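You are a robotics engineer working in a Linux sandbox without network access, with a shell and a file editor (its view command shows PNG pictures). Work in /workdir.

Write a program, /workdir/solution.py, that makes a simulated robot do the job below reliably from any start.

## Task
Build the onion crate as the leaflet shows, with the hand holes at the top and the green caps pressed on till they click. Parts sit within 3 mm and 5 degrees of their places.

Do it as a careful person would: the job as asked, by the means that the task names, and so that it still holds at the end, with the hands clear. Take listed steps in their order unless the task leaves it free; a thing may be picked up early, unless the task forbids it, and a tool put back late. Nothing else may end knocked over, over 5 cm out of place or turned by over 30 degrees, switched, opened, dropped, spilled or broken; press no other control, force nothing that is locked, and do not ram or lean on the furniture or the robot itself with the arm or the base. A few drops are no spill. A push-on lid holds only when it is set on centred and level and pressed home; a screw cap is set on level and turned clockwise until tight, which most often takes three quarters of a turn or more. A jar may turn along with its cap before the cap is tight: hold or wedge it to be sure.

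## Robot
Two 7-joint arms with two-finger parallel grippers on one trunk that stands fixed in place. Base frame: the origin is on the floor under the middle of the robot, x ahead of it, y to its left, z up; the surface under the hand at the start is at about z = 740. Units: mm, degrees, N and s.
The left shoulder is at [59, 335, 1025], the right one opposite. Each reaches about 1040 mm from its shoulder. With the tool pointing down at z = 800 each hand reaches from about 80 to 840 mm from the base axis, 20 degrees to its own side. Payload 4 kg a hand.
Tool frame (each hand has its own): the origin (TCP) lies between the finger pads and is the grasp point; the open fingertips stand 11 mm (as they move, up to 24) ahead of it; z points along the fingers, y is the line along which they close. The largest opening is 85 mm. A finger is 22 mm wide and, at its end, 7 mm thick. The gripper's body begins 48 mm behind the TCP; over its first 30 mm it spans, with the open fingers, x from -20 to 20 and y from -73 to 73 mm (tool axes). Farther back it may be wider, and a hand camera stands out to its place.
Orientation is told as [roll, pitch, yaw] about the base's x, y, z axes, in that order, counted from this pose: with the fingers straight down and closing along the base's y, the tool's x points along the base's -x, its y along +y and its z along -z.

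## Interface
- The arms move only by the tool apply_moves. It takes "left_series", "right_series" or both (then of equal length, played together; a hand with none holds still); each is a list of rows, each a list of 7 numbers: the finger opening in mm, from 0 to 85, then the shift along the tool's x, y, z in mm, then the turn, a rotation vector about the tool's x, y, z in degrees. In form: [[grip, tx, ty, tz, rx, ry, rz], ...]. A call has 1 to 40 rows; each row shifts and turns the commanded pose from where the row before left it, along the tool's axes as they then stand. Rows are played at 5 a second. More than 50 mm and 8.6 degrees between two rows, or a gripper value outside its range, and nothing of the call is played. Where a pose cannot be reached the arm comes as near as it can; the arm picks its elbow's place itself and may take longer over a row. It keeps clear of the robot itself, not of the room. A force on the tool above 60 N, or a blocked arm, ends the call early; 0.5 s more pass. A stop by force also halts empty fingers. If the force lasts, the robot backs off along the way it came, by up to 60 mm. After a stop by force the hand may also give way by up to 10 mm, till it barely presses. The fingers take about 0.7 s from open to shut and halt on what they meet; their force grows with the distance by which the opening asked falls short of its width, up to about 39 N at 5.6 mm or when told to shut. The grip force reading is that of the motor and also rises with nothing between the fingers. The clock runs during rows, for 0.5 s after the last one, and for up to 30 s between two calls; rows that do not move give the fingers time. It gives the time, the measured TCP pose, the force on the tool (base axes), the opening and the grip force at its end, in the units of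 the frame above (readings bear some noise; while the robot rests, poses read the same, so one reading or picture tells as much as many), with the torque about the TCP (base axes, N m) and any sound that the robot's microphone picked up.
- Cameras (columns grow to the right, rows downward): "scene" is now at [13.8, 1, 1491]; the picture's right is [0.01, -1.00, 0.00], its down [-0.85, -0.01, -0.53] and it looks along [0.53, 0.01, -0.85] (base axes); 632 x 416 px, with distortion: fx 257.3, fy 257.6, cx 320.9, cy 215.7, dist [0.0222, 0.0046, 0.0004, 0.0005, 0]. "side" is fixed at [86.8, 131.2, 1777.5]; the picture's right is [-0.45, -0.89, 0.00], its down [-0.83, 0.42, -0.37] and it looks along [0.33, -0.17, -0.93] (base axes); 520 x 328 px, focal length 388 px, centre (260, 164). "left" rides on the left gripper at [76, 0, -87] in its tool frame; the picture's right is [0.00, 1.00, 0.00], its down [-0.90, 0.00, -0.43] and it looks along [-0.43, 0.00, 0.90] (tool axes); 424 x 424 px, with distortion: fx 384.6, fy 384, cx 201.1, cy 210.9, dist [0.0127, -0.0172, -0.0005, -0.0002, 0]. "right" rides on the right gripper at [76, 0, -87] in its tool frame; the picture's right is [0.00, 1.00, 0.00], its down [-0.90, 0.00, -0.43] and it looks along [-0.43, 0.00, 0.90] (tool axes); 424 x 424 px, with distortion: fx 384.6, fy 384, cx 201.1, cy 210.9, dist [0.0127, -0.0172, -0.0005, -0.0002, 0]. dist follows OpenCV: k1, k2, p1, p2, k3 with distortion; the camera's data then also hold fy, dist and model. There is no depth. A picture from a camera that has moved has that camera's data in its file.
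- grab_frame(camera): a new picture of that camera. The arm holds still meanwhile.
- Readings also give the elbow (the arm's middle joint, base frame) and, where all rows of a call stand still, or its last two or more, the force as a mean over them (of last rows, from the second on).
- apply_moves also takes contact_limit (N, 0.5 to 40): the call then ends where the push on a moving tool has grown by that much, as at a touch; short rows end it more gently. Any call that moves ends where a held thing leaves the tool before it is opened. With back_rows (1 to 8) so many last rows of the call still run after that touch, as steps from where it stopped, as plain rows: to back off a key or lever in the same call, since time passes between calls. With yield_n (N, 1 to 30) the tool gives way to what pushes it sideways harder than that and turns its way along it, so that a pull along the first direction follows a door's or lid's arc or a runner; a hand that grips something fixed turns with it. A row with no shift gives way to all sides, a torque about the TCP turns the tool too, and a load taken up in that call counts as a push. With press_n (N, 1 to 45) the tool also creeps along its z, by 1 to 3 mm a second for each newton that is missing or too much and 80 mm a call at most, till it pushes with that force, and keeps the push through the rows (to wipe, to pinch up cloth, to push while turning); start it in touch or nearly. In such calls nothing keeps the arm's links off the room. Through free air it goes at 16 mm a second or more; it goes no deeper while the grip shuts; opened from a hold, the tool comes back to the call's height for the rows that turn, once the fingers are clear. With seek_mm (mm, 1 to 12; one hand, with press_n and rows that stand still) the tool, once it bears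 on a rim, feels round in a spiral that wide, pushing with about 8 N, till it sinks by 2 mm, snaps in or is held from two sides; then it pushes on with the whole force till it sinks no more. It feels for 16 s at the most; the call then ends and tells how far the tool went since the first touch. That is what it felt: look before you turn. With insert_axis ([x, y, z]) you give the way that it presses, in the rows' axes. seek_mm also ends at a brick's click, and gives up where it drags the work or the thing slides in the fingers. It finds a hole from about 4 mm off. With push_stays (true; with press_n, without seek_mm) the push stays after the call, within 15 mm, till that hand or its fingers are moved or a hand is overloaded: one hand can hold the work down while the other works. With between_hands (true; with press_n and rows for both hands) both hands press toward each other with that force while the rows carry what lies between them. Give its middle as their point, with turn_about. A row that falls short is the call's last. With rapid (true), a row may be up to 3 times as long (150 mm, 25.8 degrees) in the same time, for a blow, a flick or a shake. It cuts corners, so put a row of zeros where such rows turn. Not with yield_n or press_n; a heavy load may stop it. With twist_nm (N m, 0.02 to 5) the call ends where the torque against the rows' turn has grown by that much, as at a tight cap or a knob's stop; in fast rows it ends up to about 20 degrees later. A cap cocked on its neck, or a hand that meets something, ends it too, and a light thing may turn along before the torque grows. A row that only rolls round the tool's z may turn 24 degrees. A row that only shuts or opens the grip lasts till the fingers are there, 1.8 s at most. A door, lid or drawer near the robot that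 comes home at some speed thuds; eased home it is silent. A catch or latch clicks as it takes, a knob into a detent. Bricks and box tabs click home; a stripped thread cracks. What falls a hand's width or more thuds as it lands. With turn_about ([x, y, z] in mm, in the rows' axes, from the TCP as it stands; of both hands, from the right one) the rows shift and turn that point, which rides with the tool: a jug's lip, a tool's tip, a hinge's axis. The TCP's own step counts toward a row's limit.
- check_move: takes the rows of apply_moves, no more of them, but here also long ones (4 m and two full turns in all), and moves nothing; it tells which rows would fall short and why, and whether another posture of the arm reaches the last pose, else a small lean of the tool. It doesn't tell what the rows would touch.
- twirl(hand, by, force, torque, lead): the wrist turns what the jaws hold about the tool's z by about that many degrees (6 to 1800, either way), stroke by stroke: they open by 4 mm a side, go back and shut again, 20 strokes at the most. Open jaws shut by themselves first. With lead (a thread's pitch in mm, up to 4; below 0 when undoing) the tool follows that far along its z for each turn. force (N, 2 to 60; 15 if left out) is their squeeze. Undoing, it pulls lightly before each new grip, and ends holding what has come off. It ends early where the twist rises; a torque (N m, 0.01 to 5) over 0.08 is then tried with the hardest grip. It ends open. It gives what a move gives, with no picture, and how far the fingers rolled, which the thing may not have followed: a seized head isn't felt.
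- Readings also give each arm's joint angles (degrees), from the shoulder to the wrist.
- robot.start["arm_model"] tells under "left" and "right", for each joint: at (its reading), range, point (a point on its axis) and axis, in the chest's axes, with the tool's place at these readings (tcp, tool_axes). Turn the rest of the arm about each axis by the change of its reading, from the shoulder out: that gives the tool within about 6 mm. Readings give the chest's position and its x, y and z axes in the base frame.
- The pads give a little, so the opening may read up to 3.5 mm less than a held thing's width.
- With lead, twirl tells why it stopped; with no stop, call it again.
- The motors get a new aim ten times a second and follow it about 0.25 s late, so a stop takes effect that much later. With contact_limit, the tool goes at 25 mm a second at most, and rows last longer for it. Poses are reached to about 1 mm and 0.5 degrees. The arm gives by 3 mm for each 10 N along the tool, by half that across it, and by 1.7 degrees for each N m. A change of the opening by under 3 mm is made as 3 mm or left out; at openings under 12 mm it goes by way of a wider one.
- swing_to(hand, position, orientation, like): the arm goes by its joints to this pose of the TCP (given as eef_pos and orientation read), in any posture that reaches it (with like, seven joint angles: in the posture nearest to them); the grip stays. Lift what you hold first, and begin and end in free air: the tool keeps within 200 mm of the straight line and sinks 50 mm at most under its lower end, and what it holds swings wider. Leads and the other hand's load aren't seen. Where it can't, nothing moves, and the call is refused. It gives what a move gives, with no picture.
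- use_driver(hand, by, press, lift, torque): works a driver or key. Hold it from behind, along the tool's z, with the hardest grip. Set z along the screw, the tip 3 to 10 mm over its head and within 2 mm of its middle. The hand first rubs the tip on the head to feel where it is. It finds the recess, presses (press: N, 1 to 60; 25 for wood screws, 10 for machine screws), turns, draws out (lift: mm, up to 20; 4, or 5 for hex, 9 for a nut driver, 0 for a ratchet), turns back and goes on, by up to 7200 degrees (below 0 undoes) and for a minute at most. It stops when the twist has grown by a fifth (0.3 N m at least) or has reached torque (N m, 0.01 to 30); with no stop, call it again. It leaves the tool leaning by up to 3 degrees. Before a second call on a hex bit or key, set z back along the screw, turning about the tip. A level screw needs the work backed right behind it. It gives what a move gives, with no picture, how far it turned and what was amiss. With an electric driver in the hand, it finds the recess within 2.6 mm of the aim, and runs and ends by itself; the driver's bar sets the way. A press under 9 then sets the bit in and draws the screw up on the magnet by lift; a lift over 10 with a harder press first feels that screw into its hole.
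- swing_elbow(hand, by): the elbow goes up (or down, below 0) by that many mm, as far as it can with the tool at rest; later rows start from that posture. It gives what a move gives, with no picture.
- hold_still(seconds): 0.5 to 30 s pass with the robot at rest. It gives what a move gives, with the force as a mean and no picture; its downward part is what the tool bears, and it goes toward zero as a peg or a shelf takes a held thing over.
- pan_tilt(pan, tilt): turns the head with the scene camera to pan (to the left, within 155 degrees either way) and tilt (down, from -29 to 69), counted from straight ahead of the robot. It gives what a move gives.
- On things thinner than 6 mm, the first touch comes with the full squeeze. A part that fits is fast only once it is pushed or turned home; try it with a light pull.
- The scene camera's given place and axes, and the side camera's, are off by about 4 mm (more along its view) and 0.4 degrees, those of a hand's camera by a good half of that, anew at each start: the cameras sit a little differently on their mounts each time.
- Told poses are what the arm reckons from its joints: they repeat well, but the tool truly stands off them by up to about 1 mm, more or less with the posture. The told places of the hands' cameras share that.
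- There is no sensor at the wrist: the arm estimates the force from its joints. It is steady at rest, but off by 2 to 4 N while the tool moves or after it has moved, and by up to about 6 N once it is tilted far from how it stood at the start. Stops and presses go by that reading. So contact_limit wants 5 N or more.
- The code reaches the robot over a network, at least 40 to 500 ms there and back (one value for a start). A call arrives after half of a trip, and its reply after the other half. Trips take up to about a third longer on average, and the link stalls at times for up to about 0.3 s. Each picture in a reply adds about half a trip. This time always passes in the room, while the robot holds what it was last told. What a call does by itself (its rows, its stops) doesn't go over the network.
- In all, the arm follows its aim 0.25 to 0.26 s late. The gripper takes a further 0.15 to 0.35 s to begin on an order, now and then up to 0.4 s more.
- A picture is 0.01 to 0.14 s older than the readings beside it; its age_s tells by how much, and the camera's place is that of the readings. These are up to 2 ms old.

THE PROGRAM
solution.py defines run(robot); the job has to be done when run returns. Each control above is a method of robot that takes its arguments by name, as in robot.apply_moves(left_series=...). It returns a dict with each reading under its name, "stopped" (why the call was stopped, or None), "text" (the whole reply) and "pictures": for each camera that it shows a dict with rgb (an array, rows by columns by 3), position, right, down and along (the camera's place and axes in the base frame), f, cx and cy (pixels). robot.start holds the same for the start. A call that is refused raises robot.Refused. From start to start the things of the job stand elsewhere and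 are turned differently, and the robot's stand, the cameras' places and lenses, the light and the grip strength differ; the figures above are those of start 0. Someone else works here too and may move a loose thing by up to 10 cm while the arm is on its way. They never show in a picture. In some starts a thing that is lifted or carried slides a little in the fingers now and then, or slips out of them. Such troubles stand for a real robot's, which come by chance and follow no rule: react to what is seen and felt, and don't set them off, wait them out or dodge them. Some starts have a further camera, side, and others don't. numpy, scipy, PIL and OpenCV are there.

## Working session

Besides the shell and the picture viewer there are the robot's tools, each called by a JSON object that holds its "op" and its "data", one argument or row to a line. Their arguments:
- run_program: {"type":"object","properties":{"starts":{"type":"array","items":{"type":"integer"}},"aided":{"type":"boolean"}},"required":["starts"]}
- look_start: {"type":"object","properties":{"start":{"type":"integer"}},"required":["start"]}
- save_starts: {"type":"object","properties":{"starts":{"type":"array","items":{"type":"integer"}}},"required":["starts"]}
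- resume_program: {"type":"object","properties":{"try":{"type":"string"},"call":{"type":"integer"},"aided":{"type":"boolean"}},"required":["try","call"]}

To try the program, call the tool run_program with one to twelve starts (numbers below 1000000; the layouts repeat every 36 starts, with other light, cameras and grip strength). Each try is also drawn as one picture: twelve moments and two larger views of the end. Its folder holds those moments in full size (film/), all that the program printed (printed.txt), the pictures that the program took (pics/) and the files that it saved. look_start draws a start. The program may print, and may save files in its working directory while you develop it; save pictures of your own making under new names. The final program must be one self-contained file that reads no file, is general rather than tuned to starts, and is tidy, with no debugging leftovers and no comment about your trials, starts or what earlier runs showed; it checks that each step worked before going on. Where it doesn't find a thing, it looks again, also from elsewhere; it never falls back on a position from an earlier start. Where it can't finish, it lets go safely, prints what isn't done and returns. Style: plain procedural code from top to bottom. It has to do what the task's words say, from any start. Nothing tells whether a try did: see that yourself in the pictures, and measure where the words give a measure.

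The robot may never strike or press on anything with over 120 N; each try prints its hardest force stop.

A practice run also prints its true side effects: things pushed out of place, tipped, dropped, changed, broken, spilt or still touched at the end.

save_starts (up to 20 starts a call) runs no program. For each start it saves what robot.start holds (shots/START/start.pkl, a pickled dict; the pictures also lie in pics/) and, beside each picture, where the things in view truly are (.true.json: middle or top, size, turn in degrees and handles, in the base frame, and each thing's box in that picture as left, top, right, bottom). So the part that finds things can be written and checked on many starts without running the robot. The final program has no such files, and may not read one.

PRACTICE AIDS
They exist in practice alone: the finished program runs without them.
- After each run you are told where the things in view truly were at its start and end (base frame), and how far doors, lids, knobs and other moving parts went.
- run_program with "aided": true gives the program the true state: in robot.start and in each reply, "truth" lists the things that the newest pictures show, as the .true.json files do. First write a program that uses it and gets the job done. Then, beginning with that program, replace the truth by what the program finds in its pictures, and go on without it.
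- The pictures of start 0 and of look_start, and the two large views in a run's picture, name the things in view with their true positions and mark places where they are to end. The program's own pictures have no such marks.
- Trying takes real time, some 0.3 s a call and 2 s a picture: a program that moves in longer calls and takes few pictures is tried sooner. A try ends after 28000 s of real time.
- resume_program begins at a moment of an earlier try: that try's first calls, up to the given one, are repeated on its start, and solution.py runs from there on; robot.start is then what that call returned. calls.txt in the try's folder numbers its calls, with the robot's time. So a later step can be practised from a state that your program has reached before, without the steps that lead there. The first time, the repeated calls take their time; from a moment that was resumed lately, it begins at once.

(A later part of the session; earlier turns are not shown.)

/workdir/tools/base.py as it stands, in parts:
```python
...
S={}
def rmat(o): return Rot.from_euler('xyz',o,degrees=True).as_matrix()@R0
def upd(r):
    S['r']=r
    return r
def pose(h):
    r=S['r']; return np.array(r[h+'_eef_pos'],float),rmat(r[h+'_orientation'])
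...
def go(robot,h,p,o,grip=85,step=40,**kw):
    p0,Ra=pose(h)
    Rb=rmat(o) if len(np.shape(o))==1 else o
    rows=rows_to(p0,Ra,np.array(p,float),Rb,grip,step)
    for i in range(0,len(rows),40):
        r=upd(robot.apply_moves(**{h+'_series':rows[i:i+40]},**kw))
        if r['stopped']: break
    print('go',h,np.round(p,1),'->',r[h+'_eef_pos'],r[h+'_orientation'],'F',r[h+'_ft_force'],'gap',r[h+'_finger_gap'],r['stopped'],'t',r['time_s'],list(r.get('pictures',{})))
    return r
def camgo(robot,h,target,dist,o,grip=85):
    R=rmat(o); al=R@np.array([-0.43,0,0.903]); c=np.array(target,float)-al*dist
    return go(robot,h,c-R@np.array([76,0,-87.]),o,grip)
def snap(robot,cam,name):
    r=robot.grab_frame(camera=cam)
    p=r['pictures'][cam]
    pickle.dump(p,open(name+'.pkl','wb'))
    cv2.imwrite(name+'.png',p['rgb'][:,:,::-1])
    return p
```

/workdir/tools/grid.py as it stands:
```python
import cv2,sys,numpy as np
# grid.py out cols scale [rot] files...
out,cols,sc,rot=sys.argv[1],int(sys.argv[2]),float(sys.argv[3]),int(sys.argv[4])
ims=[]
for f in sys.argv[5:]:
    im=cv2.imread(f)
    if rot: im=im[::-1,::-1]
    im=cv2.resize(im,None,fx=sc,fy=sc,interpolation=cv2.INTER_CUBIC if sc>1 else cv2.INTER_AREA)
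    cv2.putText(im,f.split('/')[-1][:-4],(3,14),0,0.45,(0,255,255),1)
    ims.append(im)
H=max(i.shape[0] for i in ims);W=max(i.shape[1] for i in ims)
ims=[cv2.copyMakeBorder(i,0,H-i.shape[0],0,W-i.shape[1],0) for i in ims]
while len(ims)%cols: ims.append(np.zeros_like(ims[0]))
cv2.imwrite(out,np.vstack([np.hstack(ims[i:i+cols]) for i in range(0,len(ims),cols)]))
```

View /workdir/view/a.png

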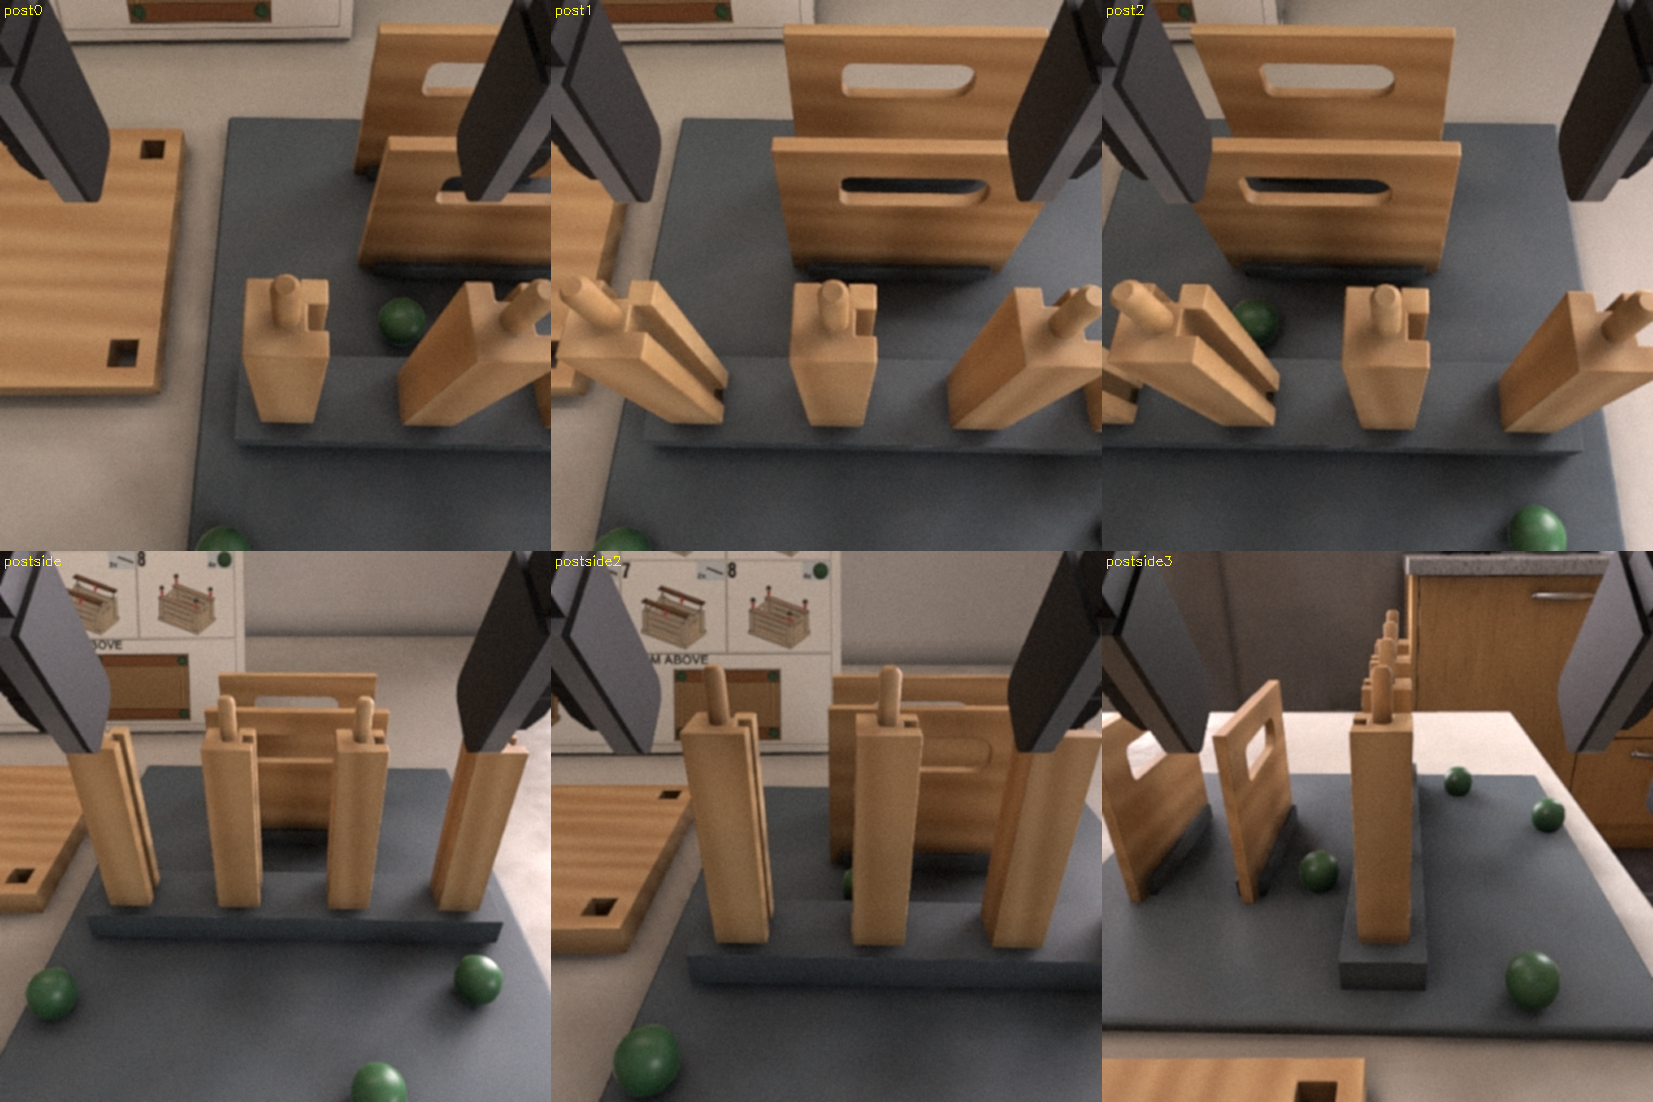

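View /workdir/view/b.png

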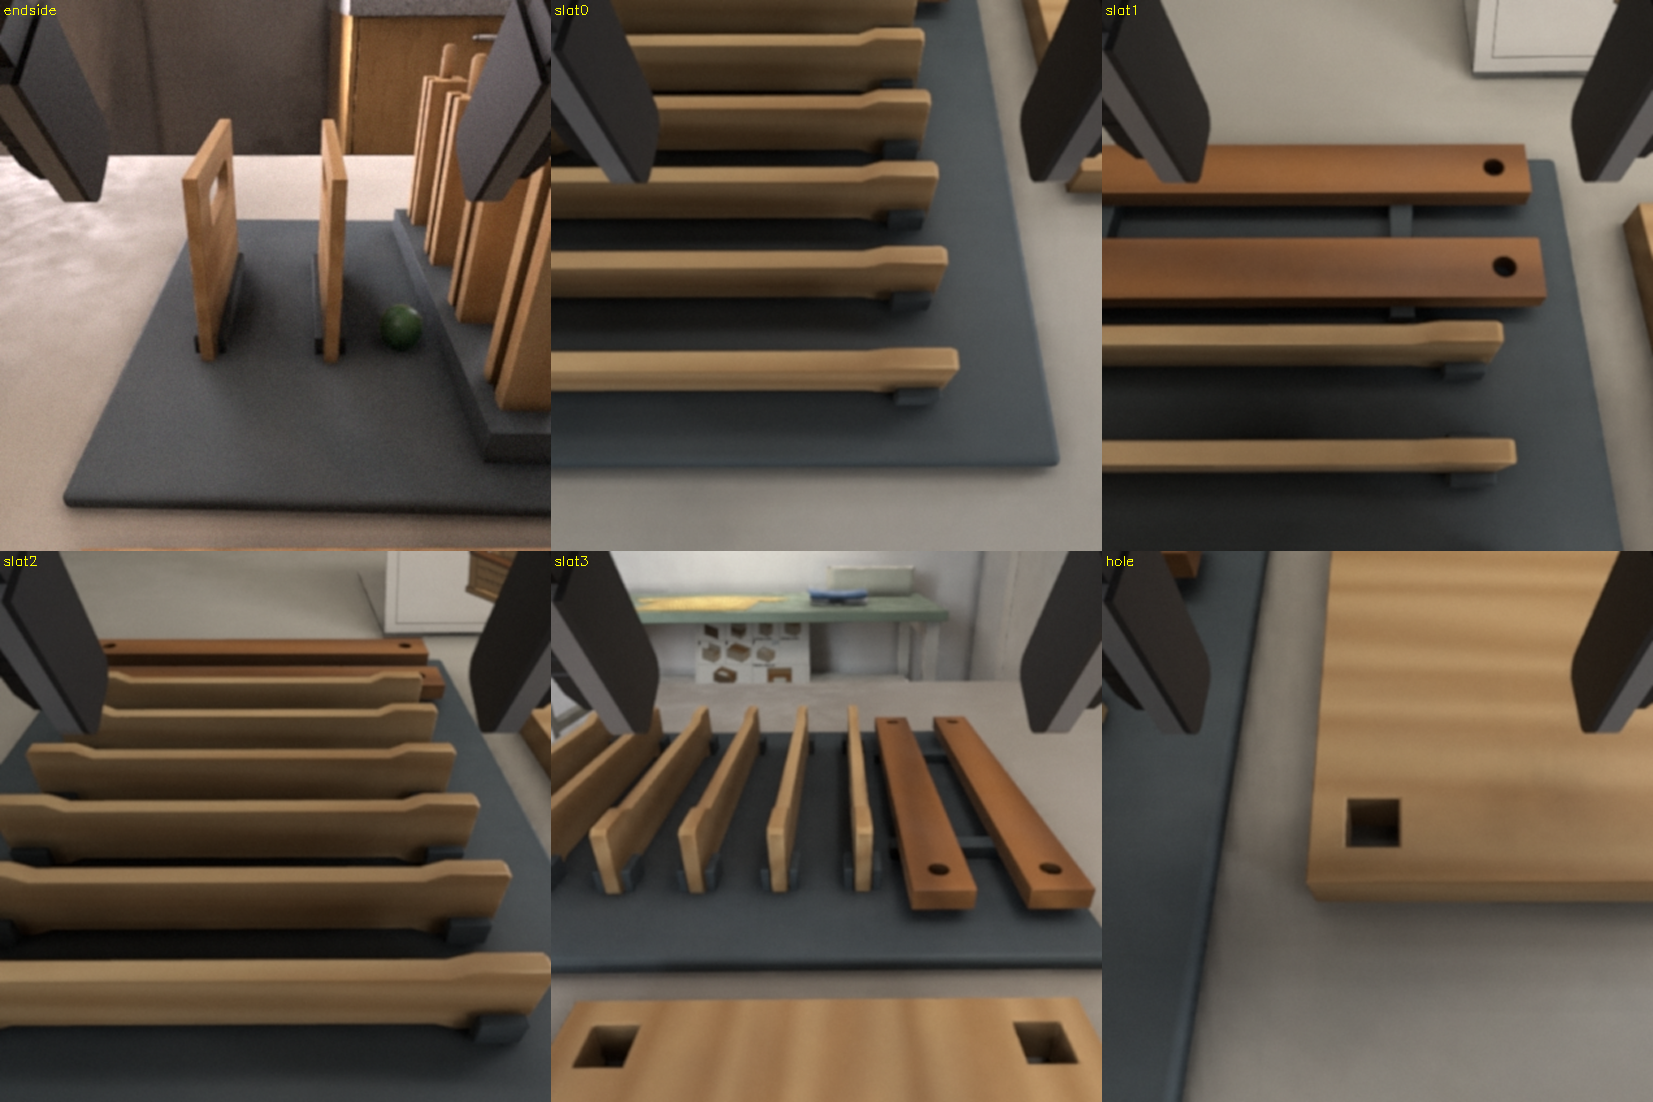

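```bash
cd /workdir; cat tools/base.py > solution.py; cat >> solution.py <<'E'
def grip(robot,h,g,n=5):
    r=upd(robot.apply_moves(**{h+'_series':[[g,0,0,0,0,0,0]]*n}))
    print('grip',g,r[h+'_eef_pos'],r[h+'_orientation'],'F',r[h+'_ft_force'],'gap',r[h+'_finger_gap'],r[h+'_grasp_force'],r['stopped'])
def run(robot):
    upd(robot.start)
    go(robot,'left',[450,330,1000],[0,0,0])
    for i in range(5): go(robot,'right',[446,-158,930],[0,0,-1],46)
    for k in range(3):
        for sgn in (1,-1):
            out=[]
            for i in range(5):
                row=[46,0,0,0,0,0,0]; row[1+k]=0.2*sgn
                r=upd(robot.apply_moves(right_series=[row])); out.append(r['right_eef_pos'][k])
            print('small',k,sgn,out)
    snap(robot,'right','pre')
    go(robot,'right',[446,-158,866],[0,0,-1],46,step=15)
    snap(robot,'right','pre2')
    grip(robot,'right',0)
    snap(robot,'right','grip')
    go(robot,'right',[446,-158,920],[0,0,-1],0,step=10)
    go(robot,'right',[446,-158,1020],[0,0,-1],0)
    go(robot,'right',[560,-40,1050],[0,0,0],0)
    snap(robot,'right','held')
    camgo(robot,'left',[560,-40,945],170,[0,-64.5,-90+180+180]) if 0 else None
    r=robot.swing_to(hand='left',position=[560,250,930],orientation=[0,-64.5,-90]); upd(r); print(r['left_eef_pos'],r['left_orientation'],r['left_joint angles'])
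    camgo(robot,'left',[560,-40,1030],330,[0,-64.5,-90]); snap(robot,'left','gripper')
    camgo(robot,'left',[560,-40,950],150,[0,-64.5,-90]); snap(robot,'left','tenon0')
    camgo(robot,'left',[560,-40,1030],330,[0,-64.5,-90])
    go(robot,'right',[560,-40,1050],[0,0,-90],0); snap(robot,'left','gripper2')
    go(robot,'right',[560,-40,1050],[0,0,-180],0); 
    camgo(robot,'left',[560,-40,950],150,[0,-64.5,-90]); snap(robot,'left','tenon1')
    camgo(robot,'left',[560,-40,940],140,[0,-85,-90]); snap(robot,'left','tenon2')
E
```

```text
(no output)
```

{"op": "run_program", "data": {
  "starts": [0],
  "aided": true
}}

```text
start 0: the program ran to its end; ended at 81 s after 58 calls; force stops 0; side effects: crate post0 is still touched; picture: runs/004_start0/film.png
truly, at the start (base frame, mm): bottom board middle [535.0, 30.0, 749.0], turned -90.0 degrees; slat middle [360.0, 320.0, 765.0], turned -90.0 degrees; slat middle [398.0, 320.0, 765.0], turned -90.0 degrees; slat middle [436.0, 320.0, 765.0], turned -90.0 degrees; slat middle [474.0, 320.0, 765.0], turned -90.0 degrees; slat middle [512.0, 320.0, 765.0], turned -90.0 degrees; slat middle [550.0, 320.0, 765.0], turned -90.0 degrees; top rail middle [582.0, 320.0, 761.0], turned -90.0 degrees; top rail middle [630.0, 320.0, 761.0], turned -90.0 degrees; corner post middle [446.0, -158.0, 820.0], turned -91.0 degrees; corner post middle [445.0, -222.0, 820.0], turned -91.0 degrees; corner post middle [443.0, -286.0, 820.0], turned -91.0 degrees; corner post middle [442.0, -350.0, 820.0], turned -91.0 degrees; end board middle [524.0, -256.0, 799.0], turned -91.0 degrees; end board middle [589.0, -257.0, 799.0], turned -91.0 degrees; ball cap middle [380.0, -130.0, 759.0], turned -152.0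 degrees
truly, at the end (base frame, mm): bottom board middle [535.0, 30.0, 749.0], turned -90.0 degrees; slat middle [360.0, 320.0, 765.0], turned -90.0 degrees; slat middle [398.0, 320.0, 765.0], turned -90.0 degrees; slat middle [436.0, 320.0, 765.0], turned -90.0 degrees; slat middle [474.0, 320.0, 765.0], turned -90.0 degrees; slat middle [512.0, 320.0, 765.0], turned -90.0 degrees; slat middle [550.0, 320.0, 765.0], turned -90.0 degrees; top rail middle [582.0, 320.0, 761.0], turned -90.0 degrees; top rail middle [630.0, 320.0, 761.0], turned -90.0 degrees; corner post middle [559.0, -40.0, 1004.0], turned 90.0 degrees; corner post middle [445.0, -222.0, 820.0], turned -91.0 degrees; corner post middle [443.0, -286.0, 820.0], turned -91.0 degrees; corner post middle [442.0, -350.0, 820.0], turned -91.0 degrees; end board middle [524.0, -256.0, 799.0], turned -91.0 degrees; end board middle [589.0, -257.0, 799.0], turned -91.0 degrees; ball cap middle [380.0, -130.0, 759.0], turned -152.0 degrees
go left [ 450  330 1000] -> [449.9, 330.0, 1000.0] [-0.2, -0.1, 0.0] F [1.7, -1.2, 1.2] gap 85.3 None t 1.5 []
go right [ 446 -158  930] -> [445.7, -158.2, 930.0] [-0.1, 0.0, -0.9] F [0.5, 1.2, 2.0] gap 46.3 None t 3.2 []
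go right [ 446 -158  930] -> [445.8, -157.7, 930.5] [-0.1, -0.1, -0.9] F [0.1, 1.0, 2.0] gap 46.3 None t 4.2 []
go right [ 446 -158  930] -> [446.4, -158.4, 929.9] [0.4, -0.1, -1.4] F [-1.0, 0.2, 1.1] gap 46.3 None t 5.3 []
go right [ 446 -158  930] -> [446.5, -158.3, 930.0] [-0.1, -0.1, -0.9] F [-1.2, -0.5, 2.0] gap 46.3 None t 6.3 []
go right [ 446 -158  930] -> [445.6, -157.4, 929.8] [-0.1, 0.4, -0.9] F [-1.2, -0.7, 2.1] gap 46.3 None t 7.3 []
small 0 1 [445.5, 445.5, 445.5, 444.9, 445.0]
small 0 -1 [445.0, 445.0, 445.0, 445.0, 445.9]
small 1 1 [-157.5, -157.5, -157.5, -156.3, -156.4]
small 1 -1 [-156.4, -156.4, -157.6, -157.5, -157.5]
small 2 1 [929.8, 929.8, 928.8, 928.8, 928.8]
small 2 -1 [928.8, 928.8, 928.8, 929.8, 929.7]
go right [ 446 -158  866] -> [445.4, -157.8, 865.6] [-0.3, 0.1, -0.8] F [-0.3, 1.6, 1.4] gap 46.3 None t 40.3 []
grip 0 [445.8, -158.2, 866.2] [0.2, 0.0, -0.9] F [-0.8, 1.9, 0.1] gap 23.9 39.3 None
go right [ 446 -158  920] -> [446.0, -157.4, 920.1] [-0.1, -0.1, -1.2] F [-0.9, -2.2, 0.0] gap 23.9 None t 45.8 []
go right [ 446 -158 1020] -> [445.6, -158.4, 1020.2] [0.0, -0.1, -1.2] F [-1.7, -0.3, 0.4] gap 23.9 None t 47.2 []
go right [ 560  -40 1050] -> [560.0, -39.5, 1048.8] [-0.1, -0.1, 0.1] F [-1.4, 0.4, 2.8] gap 23.9 None t 49.0 []
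[560.2, 249.6, 929.5] [0.2, -64.3, -90.0] [-26.0, 50.6, -7.2, 86.7, -53.4, 81.1, -41.8]
go left [ 560.   178.8 1061.4] -> [559.7, 179.3, 1062.1] [0.0, -64.4, -90.3] F [4.2, 1.5, -2.9] gap 85.3 None t 62.3 []
go left [560.   -1.2 981.2] -> [560.9, 0.1, 982.8] [0.0, -64.8, -90.0] F [3.6, 0.0, -1.4] gap 85.3 None t 65.3 []
go left [ 560.   178.8 1061.4] -> [559.3, 176.2, 1061.2] [-0.1, -64.8, -90.0] F [4.8, 0.5, -1.3] gap 85.3 None t 68.4 []
go right [ 560  -40 1050] -> [560.4, -39.1, 1050.9] [-0.1, -0.1, -89.7] F [-1.1, 0.8, 0.6] gap 23.9 None t 71.8 []
go right [ 560  -40 1050] -> [559.8, -40.5, 1050.3] [-0.2, -0.1, 179.9] F [-1.6, -0.3, 3.3] gap 23.9 None t 75.6 []
go left [560.   -1.2 981.2] -> [560.0, 0.8, 980.1] [-0.3, -64.4, -89.6] F [5.1, 1.2, -1.2] gap 85.3 None t 78.2 []
go left [560.   -2.1 959.2] -> [559.2, -3.4, 958.3] [0.3, -84.9, -90.4] F [5.6, 0.6, -3.4] gap 85.3 None t 80.8 []
```

```bash
cd /workdir/runs; d=$(ls -d * | tail -1); cat $d/printed.txt | cut -c1-170
```

```text
go left [ 450  330 1000] -> [449.9, 330.0, 1000.0] [-0.2, -0.1, 0.0] F [1.7, -1.2, 1.2] gap 85.3 None t 1.5 []
go right [ 446 -158  930] -> [445.7, -158.2, 930.0] [-0.1, 0.0, -0.9] F [0.5, 1.2, 2.0] gap 46.3 None t 3.2 []
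go right [ 446 -158  930] -> [445.8, -157.7, 930.5] [-0.1, -0.1, -0.9] F [0.1, 1.0, 2.0] gap 46.3 None t 4.2 []
go right [ 446 -158  930] -> [446.4, -158.4, 929.9] [0.4, -0.1, -1.4] F [-1.0, 0.2, 1.1] gap 46.3 None t 5.3 []
go right [ 446 -158  930] -> [446.5, -158.3, 930.0] [-0.1, -0.1, -0.9] F [-1.2, -0.5, 2.0] gap 46.3 None t 6.3 []
go right [ 446 -158  930] -> [445.6, -157.4, 929.8] [-0.1, 0.4, -0.9] F [-1.2, -0.7, 2.1] gap 46.3 None t 7.3 []
small 0 1 [445.5, 445.5, 445.5, 444.9, 445.0]
small 0 -1 [445.0, 445.0, 445.0, 445.0, 445.9]
small 1 1 [-157.5, -157.5, -157.5, -156.3, -156.4]
small 1 -1 [-156.4, -156.4, -157.6, -157.5, -157.5]
small 2 1 [929.8, 929.8, 928.8, 928.8, 928.8]
small 2 -1 [928.8, 928.8, 928.8, 929.8, 929.7]
go right [ 446 -158  866] -> [445.4, -157.8, 865.6] [-0.3, 0.1, -0.8] F [-0.3, 1.6, 1.4] gap 46.3 None t 40.3 []
grip 0 [445.8, -158.2, 866.2] [0.2, 0.0, -0.9] F [-0.8, 1.9, 0.1] gap 23.9 39.3 None
go right [ 446 -158  920] -> [446.0, -157.4, 920.1] [-0.1, -0.1, -1.2] F [-0.9, -2.2, 0.0] gap 23.9 None t 45.8 []
go right [ 446 -158 1020] -> [445.6, -158.4, 1020.2] [0.0, -0.1, -1.2] F [-1.7, -0.3, 0.4] gap 23.9 None t 47.2 []
go right [ 560  -40 1050] -> [560.0, -39.5, 1048.8] [-0.1, -0.1, 0.1] F [-1.4, 0.4, 2.8] gap 23.9 None t 49.0 []
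[560.2, 249.6, 929.5] [0.2, -64.3, -90.0] [-26.0, 50.6, -7.2, 86.7, -53.4, 81.1, -41.8]
go left [ 560.   178.8 1061.4] -> [559.7, 179.3, 1062.1] [0.0, -64.4, -90.3] F [4.2, 1.5, -2.9] gap 85.3 None t 62.3 []
go left [560.   -1.2 981.2] -> [560.9, 0.1, 982.8] [0.0, -64.8, -90.0] F [3.6, 0.0, -1.4] gap 85.3 None t 65.3 []
go left [ 560.   178.8 1061.4] -> [559.3, 176.2, 1061.2] [-0.1, -64.8, -90.0] F [4.8, 0.5, -1.3] gap 85.3 None t 68.4 []
go right [ 560  -40 1050] -> [560.4, -39.1, 1050.9] [-0.1, -0.1, -89.7] F [-1.1, 0.8, 0.6] gap 23.9 None t 71.8 []
go right [ 560  -40 1050] -> [559.8, -40.5, 1050.3] [-0.2, -0.1, 179.9] F [-1.6, -0.3, 3.3] gap 23.9 None t 75.6 []
go left [560.   -1.2 981.2] -> [560.0, 0.8, 980.1] [-0.3, -64.4, -89.6] F [5.1, 1.2, -1.2] gap 85.3 None t 78.2 []
go left [560.   -2.1 959.2] -> [559.2, -3.4, 958.3] [0.3, -84.9, -90.4] F [5.6, 0.6, -3.4] gap 85.3 None t 80.8 []
```

```bash
cd /workdir/runs/004_start0; python3 ../../tools/grid.py ../../view/a.png 4 1.0 1 pre2.png grip.png held.png gripper.png gripper2.png tenon0.png tenon1.png tenon2.png
```

```text
(no output)
```

View /workdir/view/a.png

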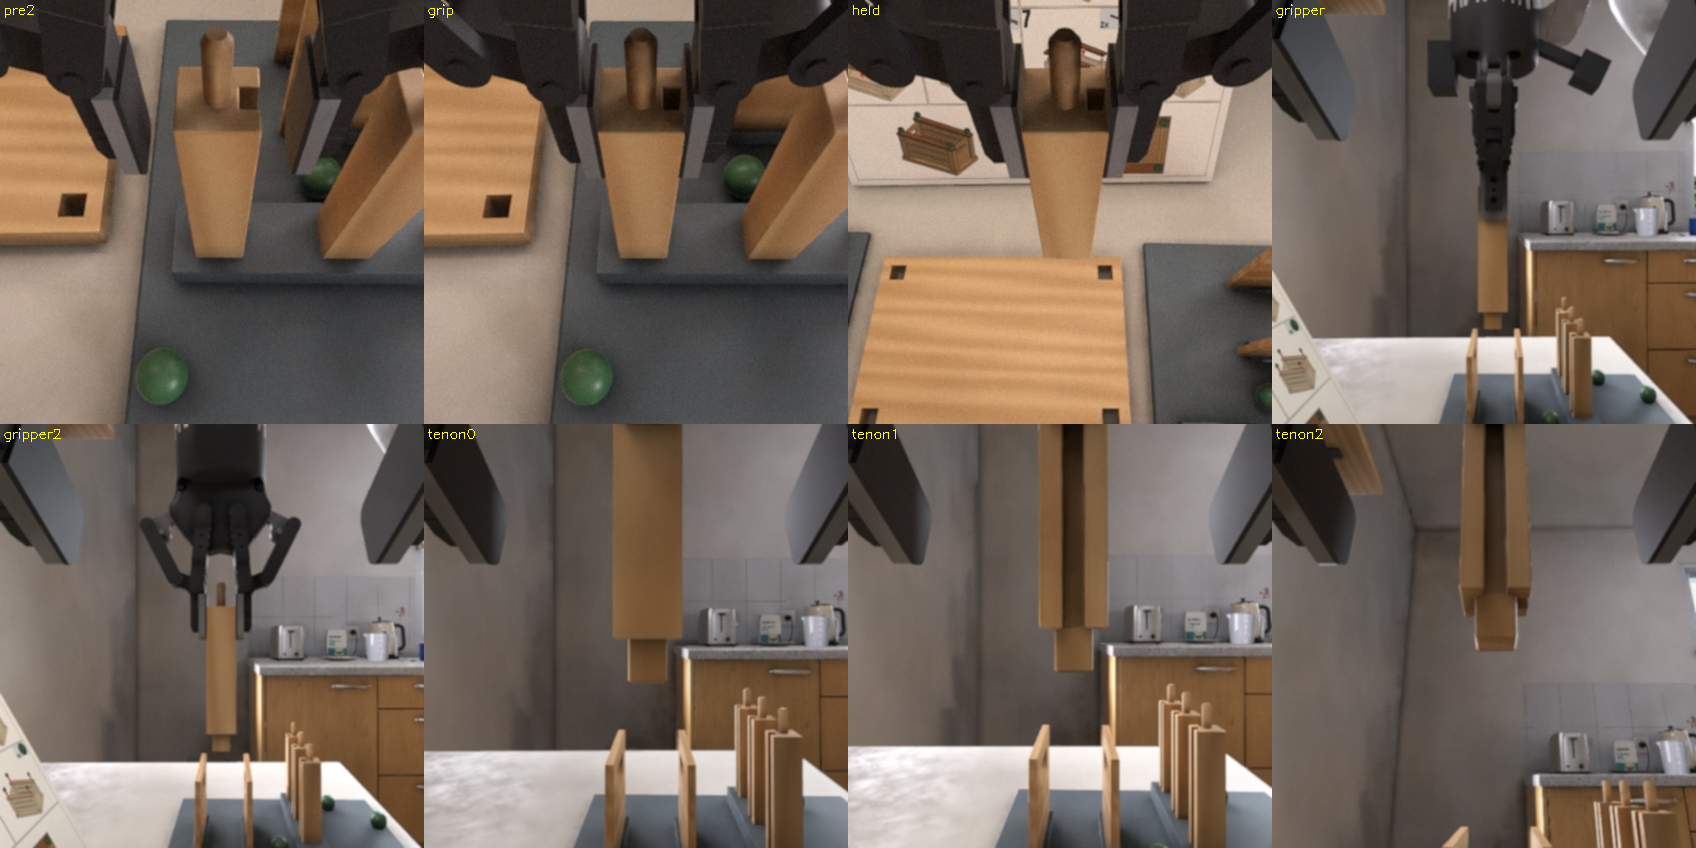

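```bash
cd /workdir; python3 - <<'E'
import pickle,numpy as np,sys
sys.path.insert(0,'tools')
from base import *
np.set_printoptions(precision=3,suppress=True,linewidth=160)
for h in ('left','right'):
    A=[];F=[]
    for s in range(36):
        st=pickle.load(open(f'shots/{s}/start.pkl','rb'))
        p=st['pictures'][h]; R=rmat(st[h+'_orientation']); t=np.array(st[h+'_eef_pos'])
        C=np.array([p['right'],p['down'],p['along']]).T
        M=R.T@C
        m=st['arm_model'][h]; ch=np.array(st['chest axes']); 
        t2=np.array(st['chest position'])+ch.T@np.array(m['tcp']); R2=ch.T@np.array(m['tool_axes']).T
        M2=R2.T@C
        A.append([*(R.T@(p['position']-t)),*Rot.from_matrix(M).as_euler('zyx',degrees=True),*(R2.T@(p['position']-t2)),*Rot.from_matrix(M2).as_euler('zyx',degrees=True)]); F.append([p['f'],p['fy'],p['cx'],p['cy'],*p['dist'][:2],p['rgb'].shape[0]])
    A=np.array(A);F=np.array(F);print(h,A.mean(0),'\n',A.std(0)); print(A[:4]); print(F.min(0),F.max(0))
F=np.array([[p['f'],p['cx'],p['cy'],*p['position']] for p in [pickle.load(open(f'shots/{s}/start.pkl','rb'))['pictures']['scene'] for s in range(36)]]); print(F.min(0),F.max(0))
E
```

```text
left [ 75.705  -0.022 -86.551  90.002 -25.497  -0.     75.709  -0.033 -86.57   90.    -25.5    -0.003] 
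 [0.281 0.277 0.159 0.072 0.064 0.064 0.329 0.318 0.152 0.055 0.057 0.057]
[[ 75.701  -0.368 -86.6    90.164 -25.435   0.086  75.823  -0.593 -86.7    90.117 -25.435   0.089]
 [ 75.8     0.3   -86.7    90.073 -25.455  -0.025  75.827   0.367 -86.577  90.073 -25.473   0.015]
 [ 75.5     0.1   -86.6    89.934 -25.481   0.004  75.381  -0.065 -86.562  89.985 -25.51    0.014]
 [ 75.9     0.1   -86.5    89.867 -25.499  -0.06   75.899   0.189 -86.553  89.924 -25.459  -0.03 ]]
[384.6   384.    201.1   210.9     0.013  -0.017 424.   ] [384.6   384.    201.1   210.9     0.013  -0.017 424.   ]
right [ 75.64    0.005 -86.5    89.998 -25.501  -0.002  75.659  -0.009 -86.553  90.001 -25.501  -0.004] 
 [0.576 0.518 0.18  0.067 0.068 0.071 0.568 0.498 0.162 0.058 0.056 0.061]
[[ 75.599   0.732 -86.3    90.149 -25.46    0.137  75.589   0.58  -86.653  90.108 -25.42    0.103]
 [ 75.602  -0.665 -86.703  90.036 -25.479   0.023  75.437  -0.634 -86.719  90.084 -25.464   0.032]
 [ 76.5     0.    -86.1    90.003 -25.512   0.027  76.382  -0.019 -86.1    90.009 -25.512   0.013]
 [ 75.154  -0.24  -86.708  89.922 -25.469  -0.024  75.224  -0.064 -86.703  89.912 -25.473  -0.032]]
[384.6   384.    201.1   210.9     0.013  -0.017 424.   ] [384.6   384.    201.1   210.9     0.013  -0.017 424.   ]
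[ 245.7  320.9  215.7    1.2  -18.8 1479.4] [ 338.2  320.9  215.7   20.9   16.3 1499.9]
```

```bash
cd /workdir; python3 - <<'E'
import re
s=open('tools/base.py').read()
s=s.replace("    pickle.dump(p,open(name+'.pkl','wb'))","    p['read']={k:v for k,v in S['r'].items() if k not in('pictures','text')}; p['name']=cam\n    pickle.dump(p,open(name+'.pkl','wb'))")
s+='''
def grip(robot,h,g,n=5):
    r=upd(robot.apply_moves(**{h+'_series':[[g,0,0,0,0,0,0]]*n}))
    print('grip',g,r[h+'_eef_pos'],r[h+'_orientation'],'F',r[h+'_ft_force'],'gap',r[h+'_finger_gap'],r[h+'_grasp_force'],r['stopped'])
'''
s=s.replace("    print('go'","    if r['stopped'] or np.linalg.norm(np.array(r[h+'_eef_pos'])-p)>3: print('go'")
open('tools/base.py','w').write(s)
E
cat tools/base.py > solution.py; cat >> solution.py <<'E'
def run(robot):
    upd(robot.start)
    B=np.array([535,30,758.])
    for h,sg in (('right',-1),('left',1)):
        o='left' if h=='right' else 'right'
        go(robot,o,[420,-sg*380,1050],[0,0,0])
        k=0
        for yaw in (0,45,90,135,180,225,270):
            for d,pt in ((330,0),(240,20)):
                camgo(robot,h,B,d+40,[0,pt,sg*yaw]); snap(robot,h,f'{h}_b{k:02d}'); k+=1
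        for yaw in (180,90,0):
            go(robot,h,[500,30,1000],[0,0,sg*yaw])
        for c in ((-65,105),(-65,-105),(65,-105),(65,105)):
            camgo(robot,h,B+[c[0],c[1],0],150,[0,0,0]); snap(robot,h,f'{h}_b{k:02d}'); k+=1
            go(robot,h,pose(h)[0]+[0,0,110],[0,0,0]); snap(robot,h,f'{h}_b{k:02d}'); k+=1
        for i in range(4):
            go(robot,h,pose(h)[0]+[0.3,0.3,0.3],[0,0,0]); snap(robot,h,f'{h}_b{k:02d}'); k+=1
        go(robot,h,[500,30,1050],[0,0,0])
E
```

```text
(no output)
```

{"op": "run_program", "data": {
  "starts": [0]
}}

```text
start 0: the program ran to its end; ended at 161 s after 114 calls; force stops 0; side effects: none; picture: runs/005_start0/film.png
truly, at the start (base frame, mm): bottom board middle [535.0, 30.0, 749.0], turned -90.0 degrees; slat middle [360.0, 320.0, 765.0], turned -90.0 degrees; slat middle [398.0, 320.0, 765.0], turned -90.0 degrees; slat middle [436.0, 320.0, 765.0], turned -90.0 degrees; slat middle [474.0, 320.0, 765.0], turned -90.0 degrees; slat middle [512.0, 320.0, 765.0], turned -90.0 degrees; slat middle [550.0, 320.0, 765.0], turned -90.0 degrees; top rail middle [582.0, 320.0, 761.0], turned -90.0 degrees; top rail middle [630.0, 320.0, 761.0], turned -90.0 degrees; corner post middle [446.0, -158.0, 820.0], turned -91.0 degrees; corner post middle [445.0, -222.0, 820.0], turned -91.0 degrees; corner post middle [443.0, -286.0, 820.0], turned -91.0 degrees; corner post middle [442.0, -350.0, 820.0], turned -91.0 degrees; end board middle [524.0, -256.0, 799.0], turned -91.0 degrees; end board middle [589.0, -257.0, 799.0], turned -91.0 degrees; ball cap middle [380.0, -130.0, 759.0], turned -152.0 degrees
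truly, at the end (base frame, mm): bottom board middle [535.0, 30.0, 749.0], turned -90.0 degrees; slat middle [360.0, 320.0, 765.0], turned -90.0 degrees; slat middle [398.0, 320.0, 765.0], turned -90.0 degrees; slat middle [436.0, 320.0, 765.0], turned -90.0 degrees; slat middle [474.0, 320.0, 765.0], turned -90.0 degrees; slat middle [512.0, 320.0, 765.0], turned -90.0 degrees; slat middle [550.0, 320.0, 765.0], turned -90.0 degrees; top rail middle [582.0, 320.0, 761.0], turned -90.0 degrees; top rail middle [630.0, 320.0, 761.0], turned -90.0 degrees; corner post middle [446.0, -158.0, 820.0], turned -91.0 degrees; corner post middle [445.0, -222.0, 820.0], turned -91.0 degrees; corner post middle [443.0, -286.0, 820.0], turned -91.0 degrees; corner post middle [442.0, -350.0, 820.0], turned -91.0 degrees; end board middle [524.0, -256.0, 799.0], turned -91.0 degrees; end board middle [589.0, -257.0, 799.0], turned -91.0 degrees; ball cap middle [380.0, -130.0, 759.0], turned -152.0 degrees
go right [611.3 134.8 915.9] -> [609.9, 133.2, 878.8] [0.3, -0.4, -0.1] F [-1.8, 1.1, 0.4] gap 85.3 None t 72.5 []
go right [ 500   30 1050] -> [501.5, 32.7, 1051.8] [-0.2, 0.1, -0.2] F [-0.9, 2.0, 0.6] gap 85.3 None t 81.9 []
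```

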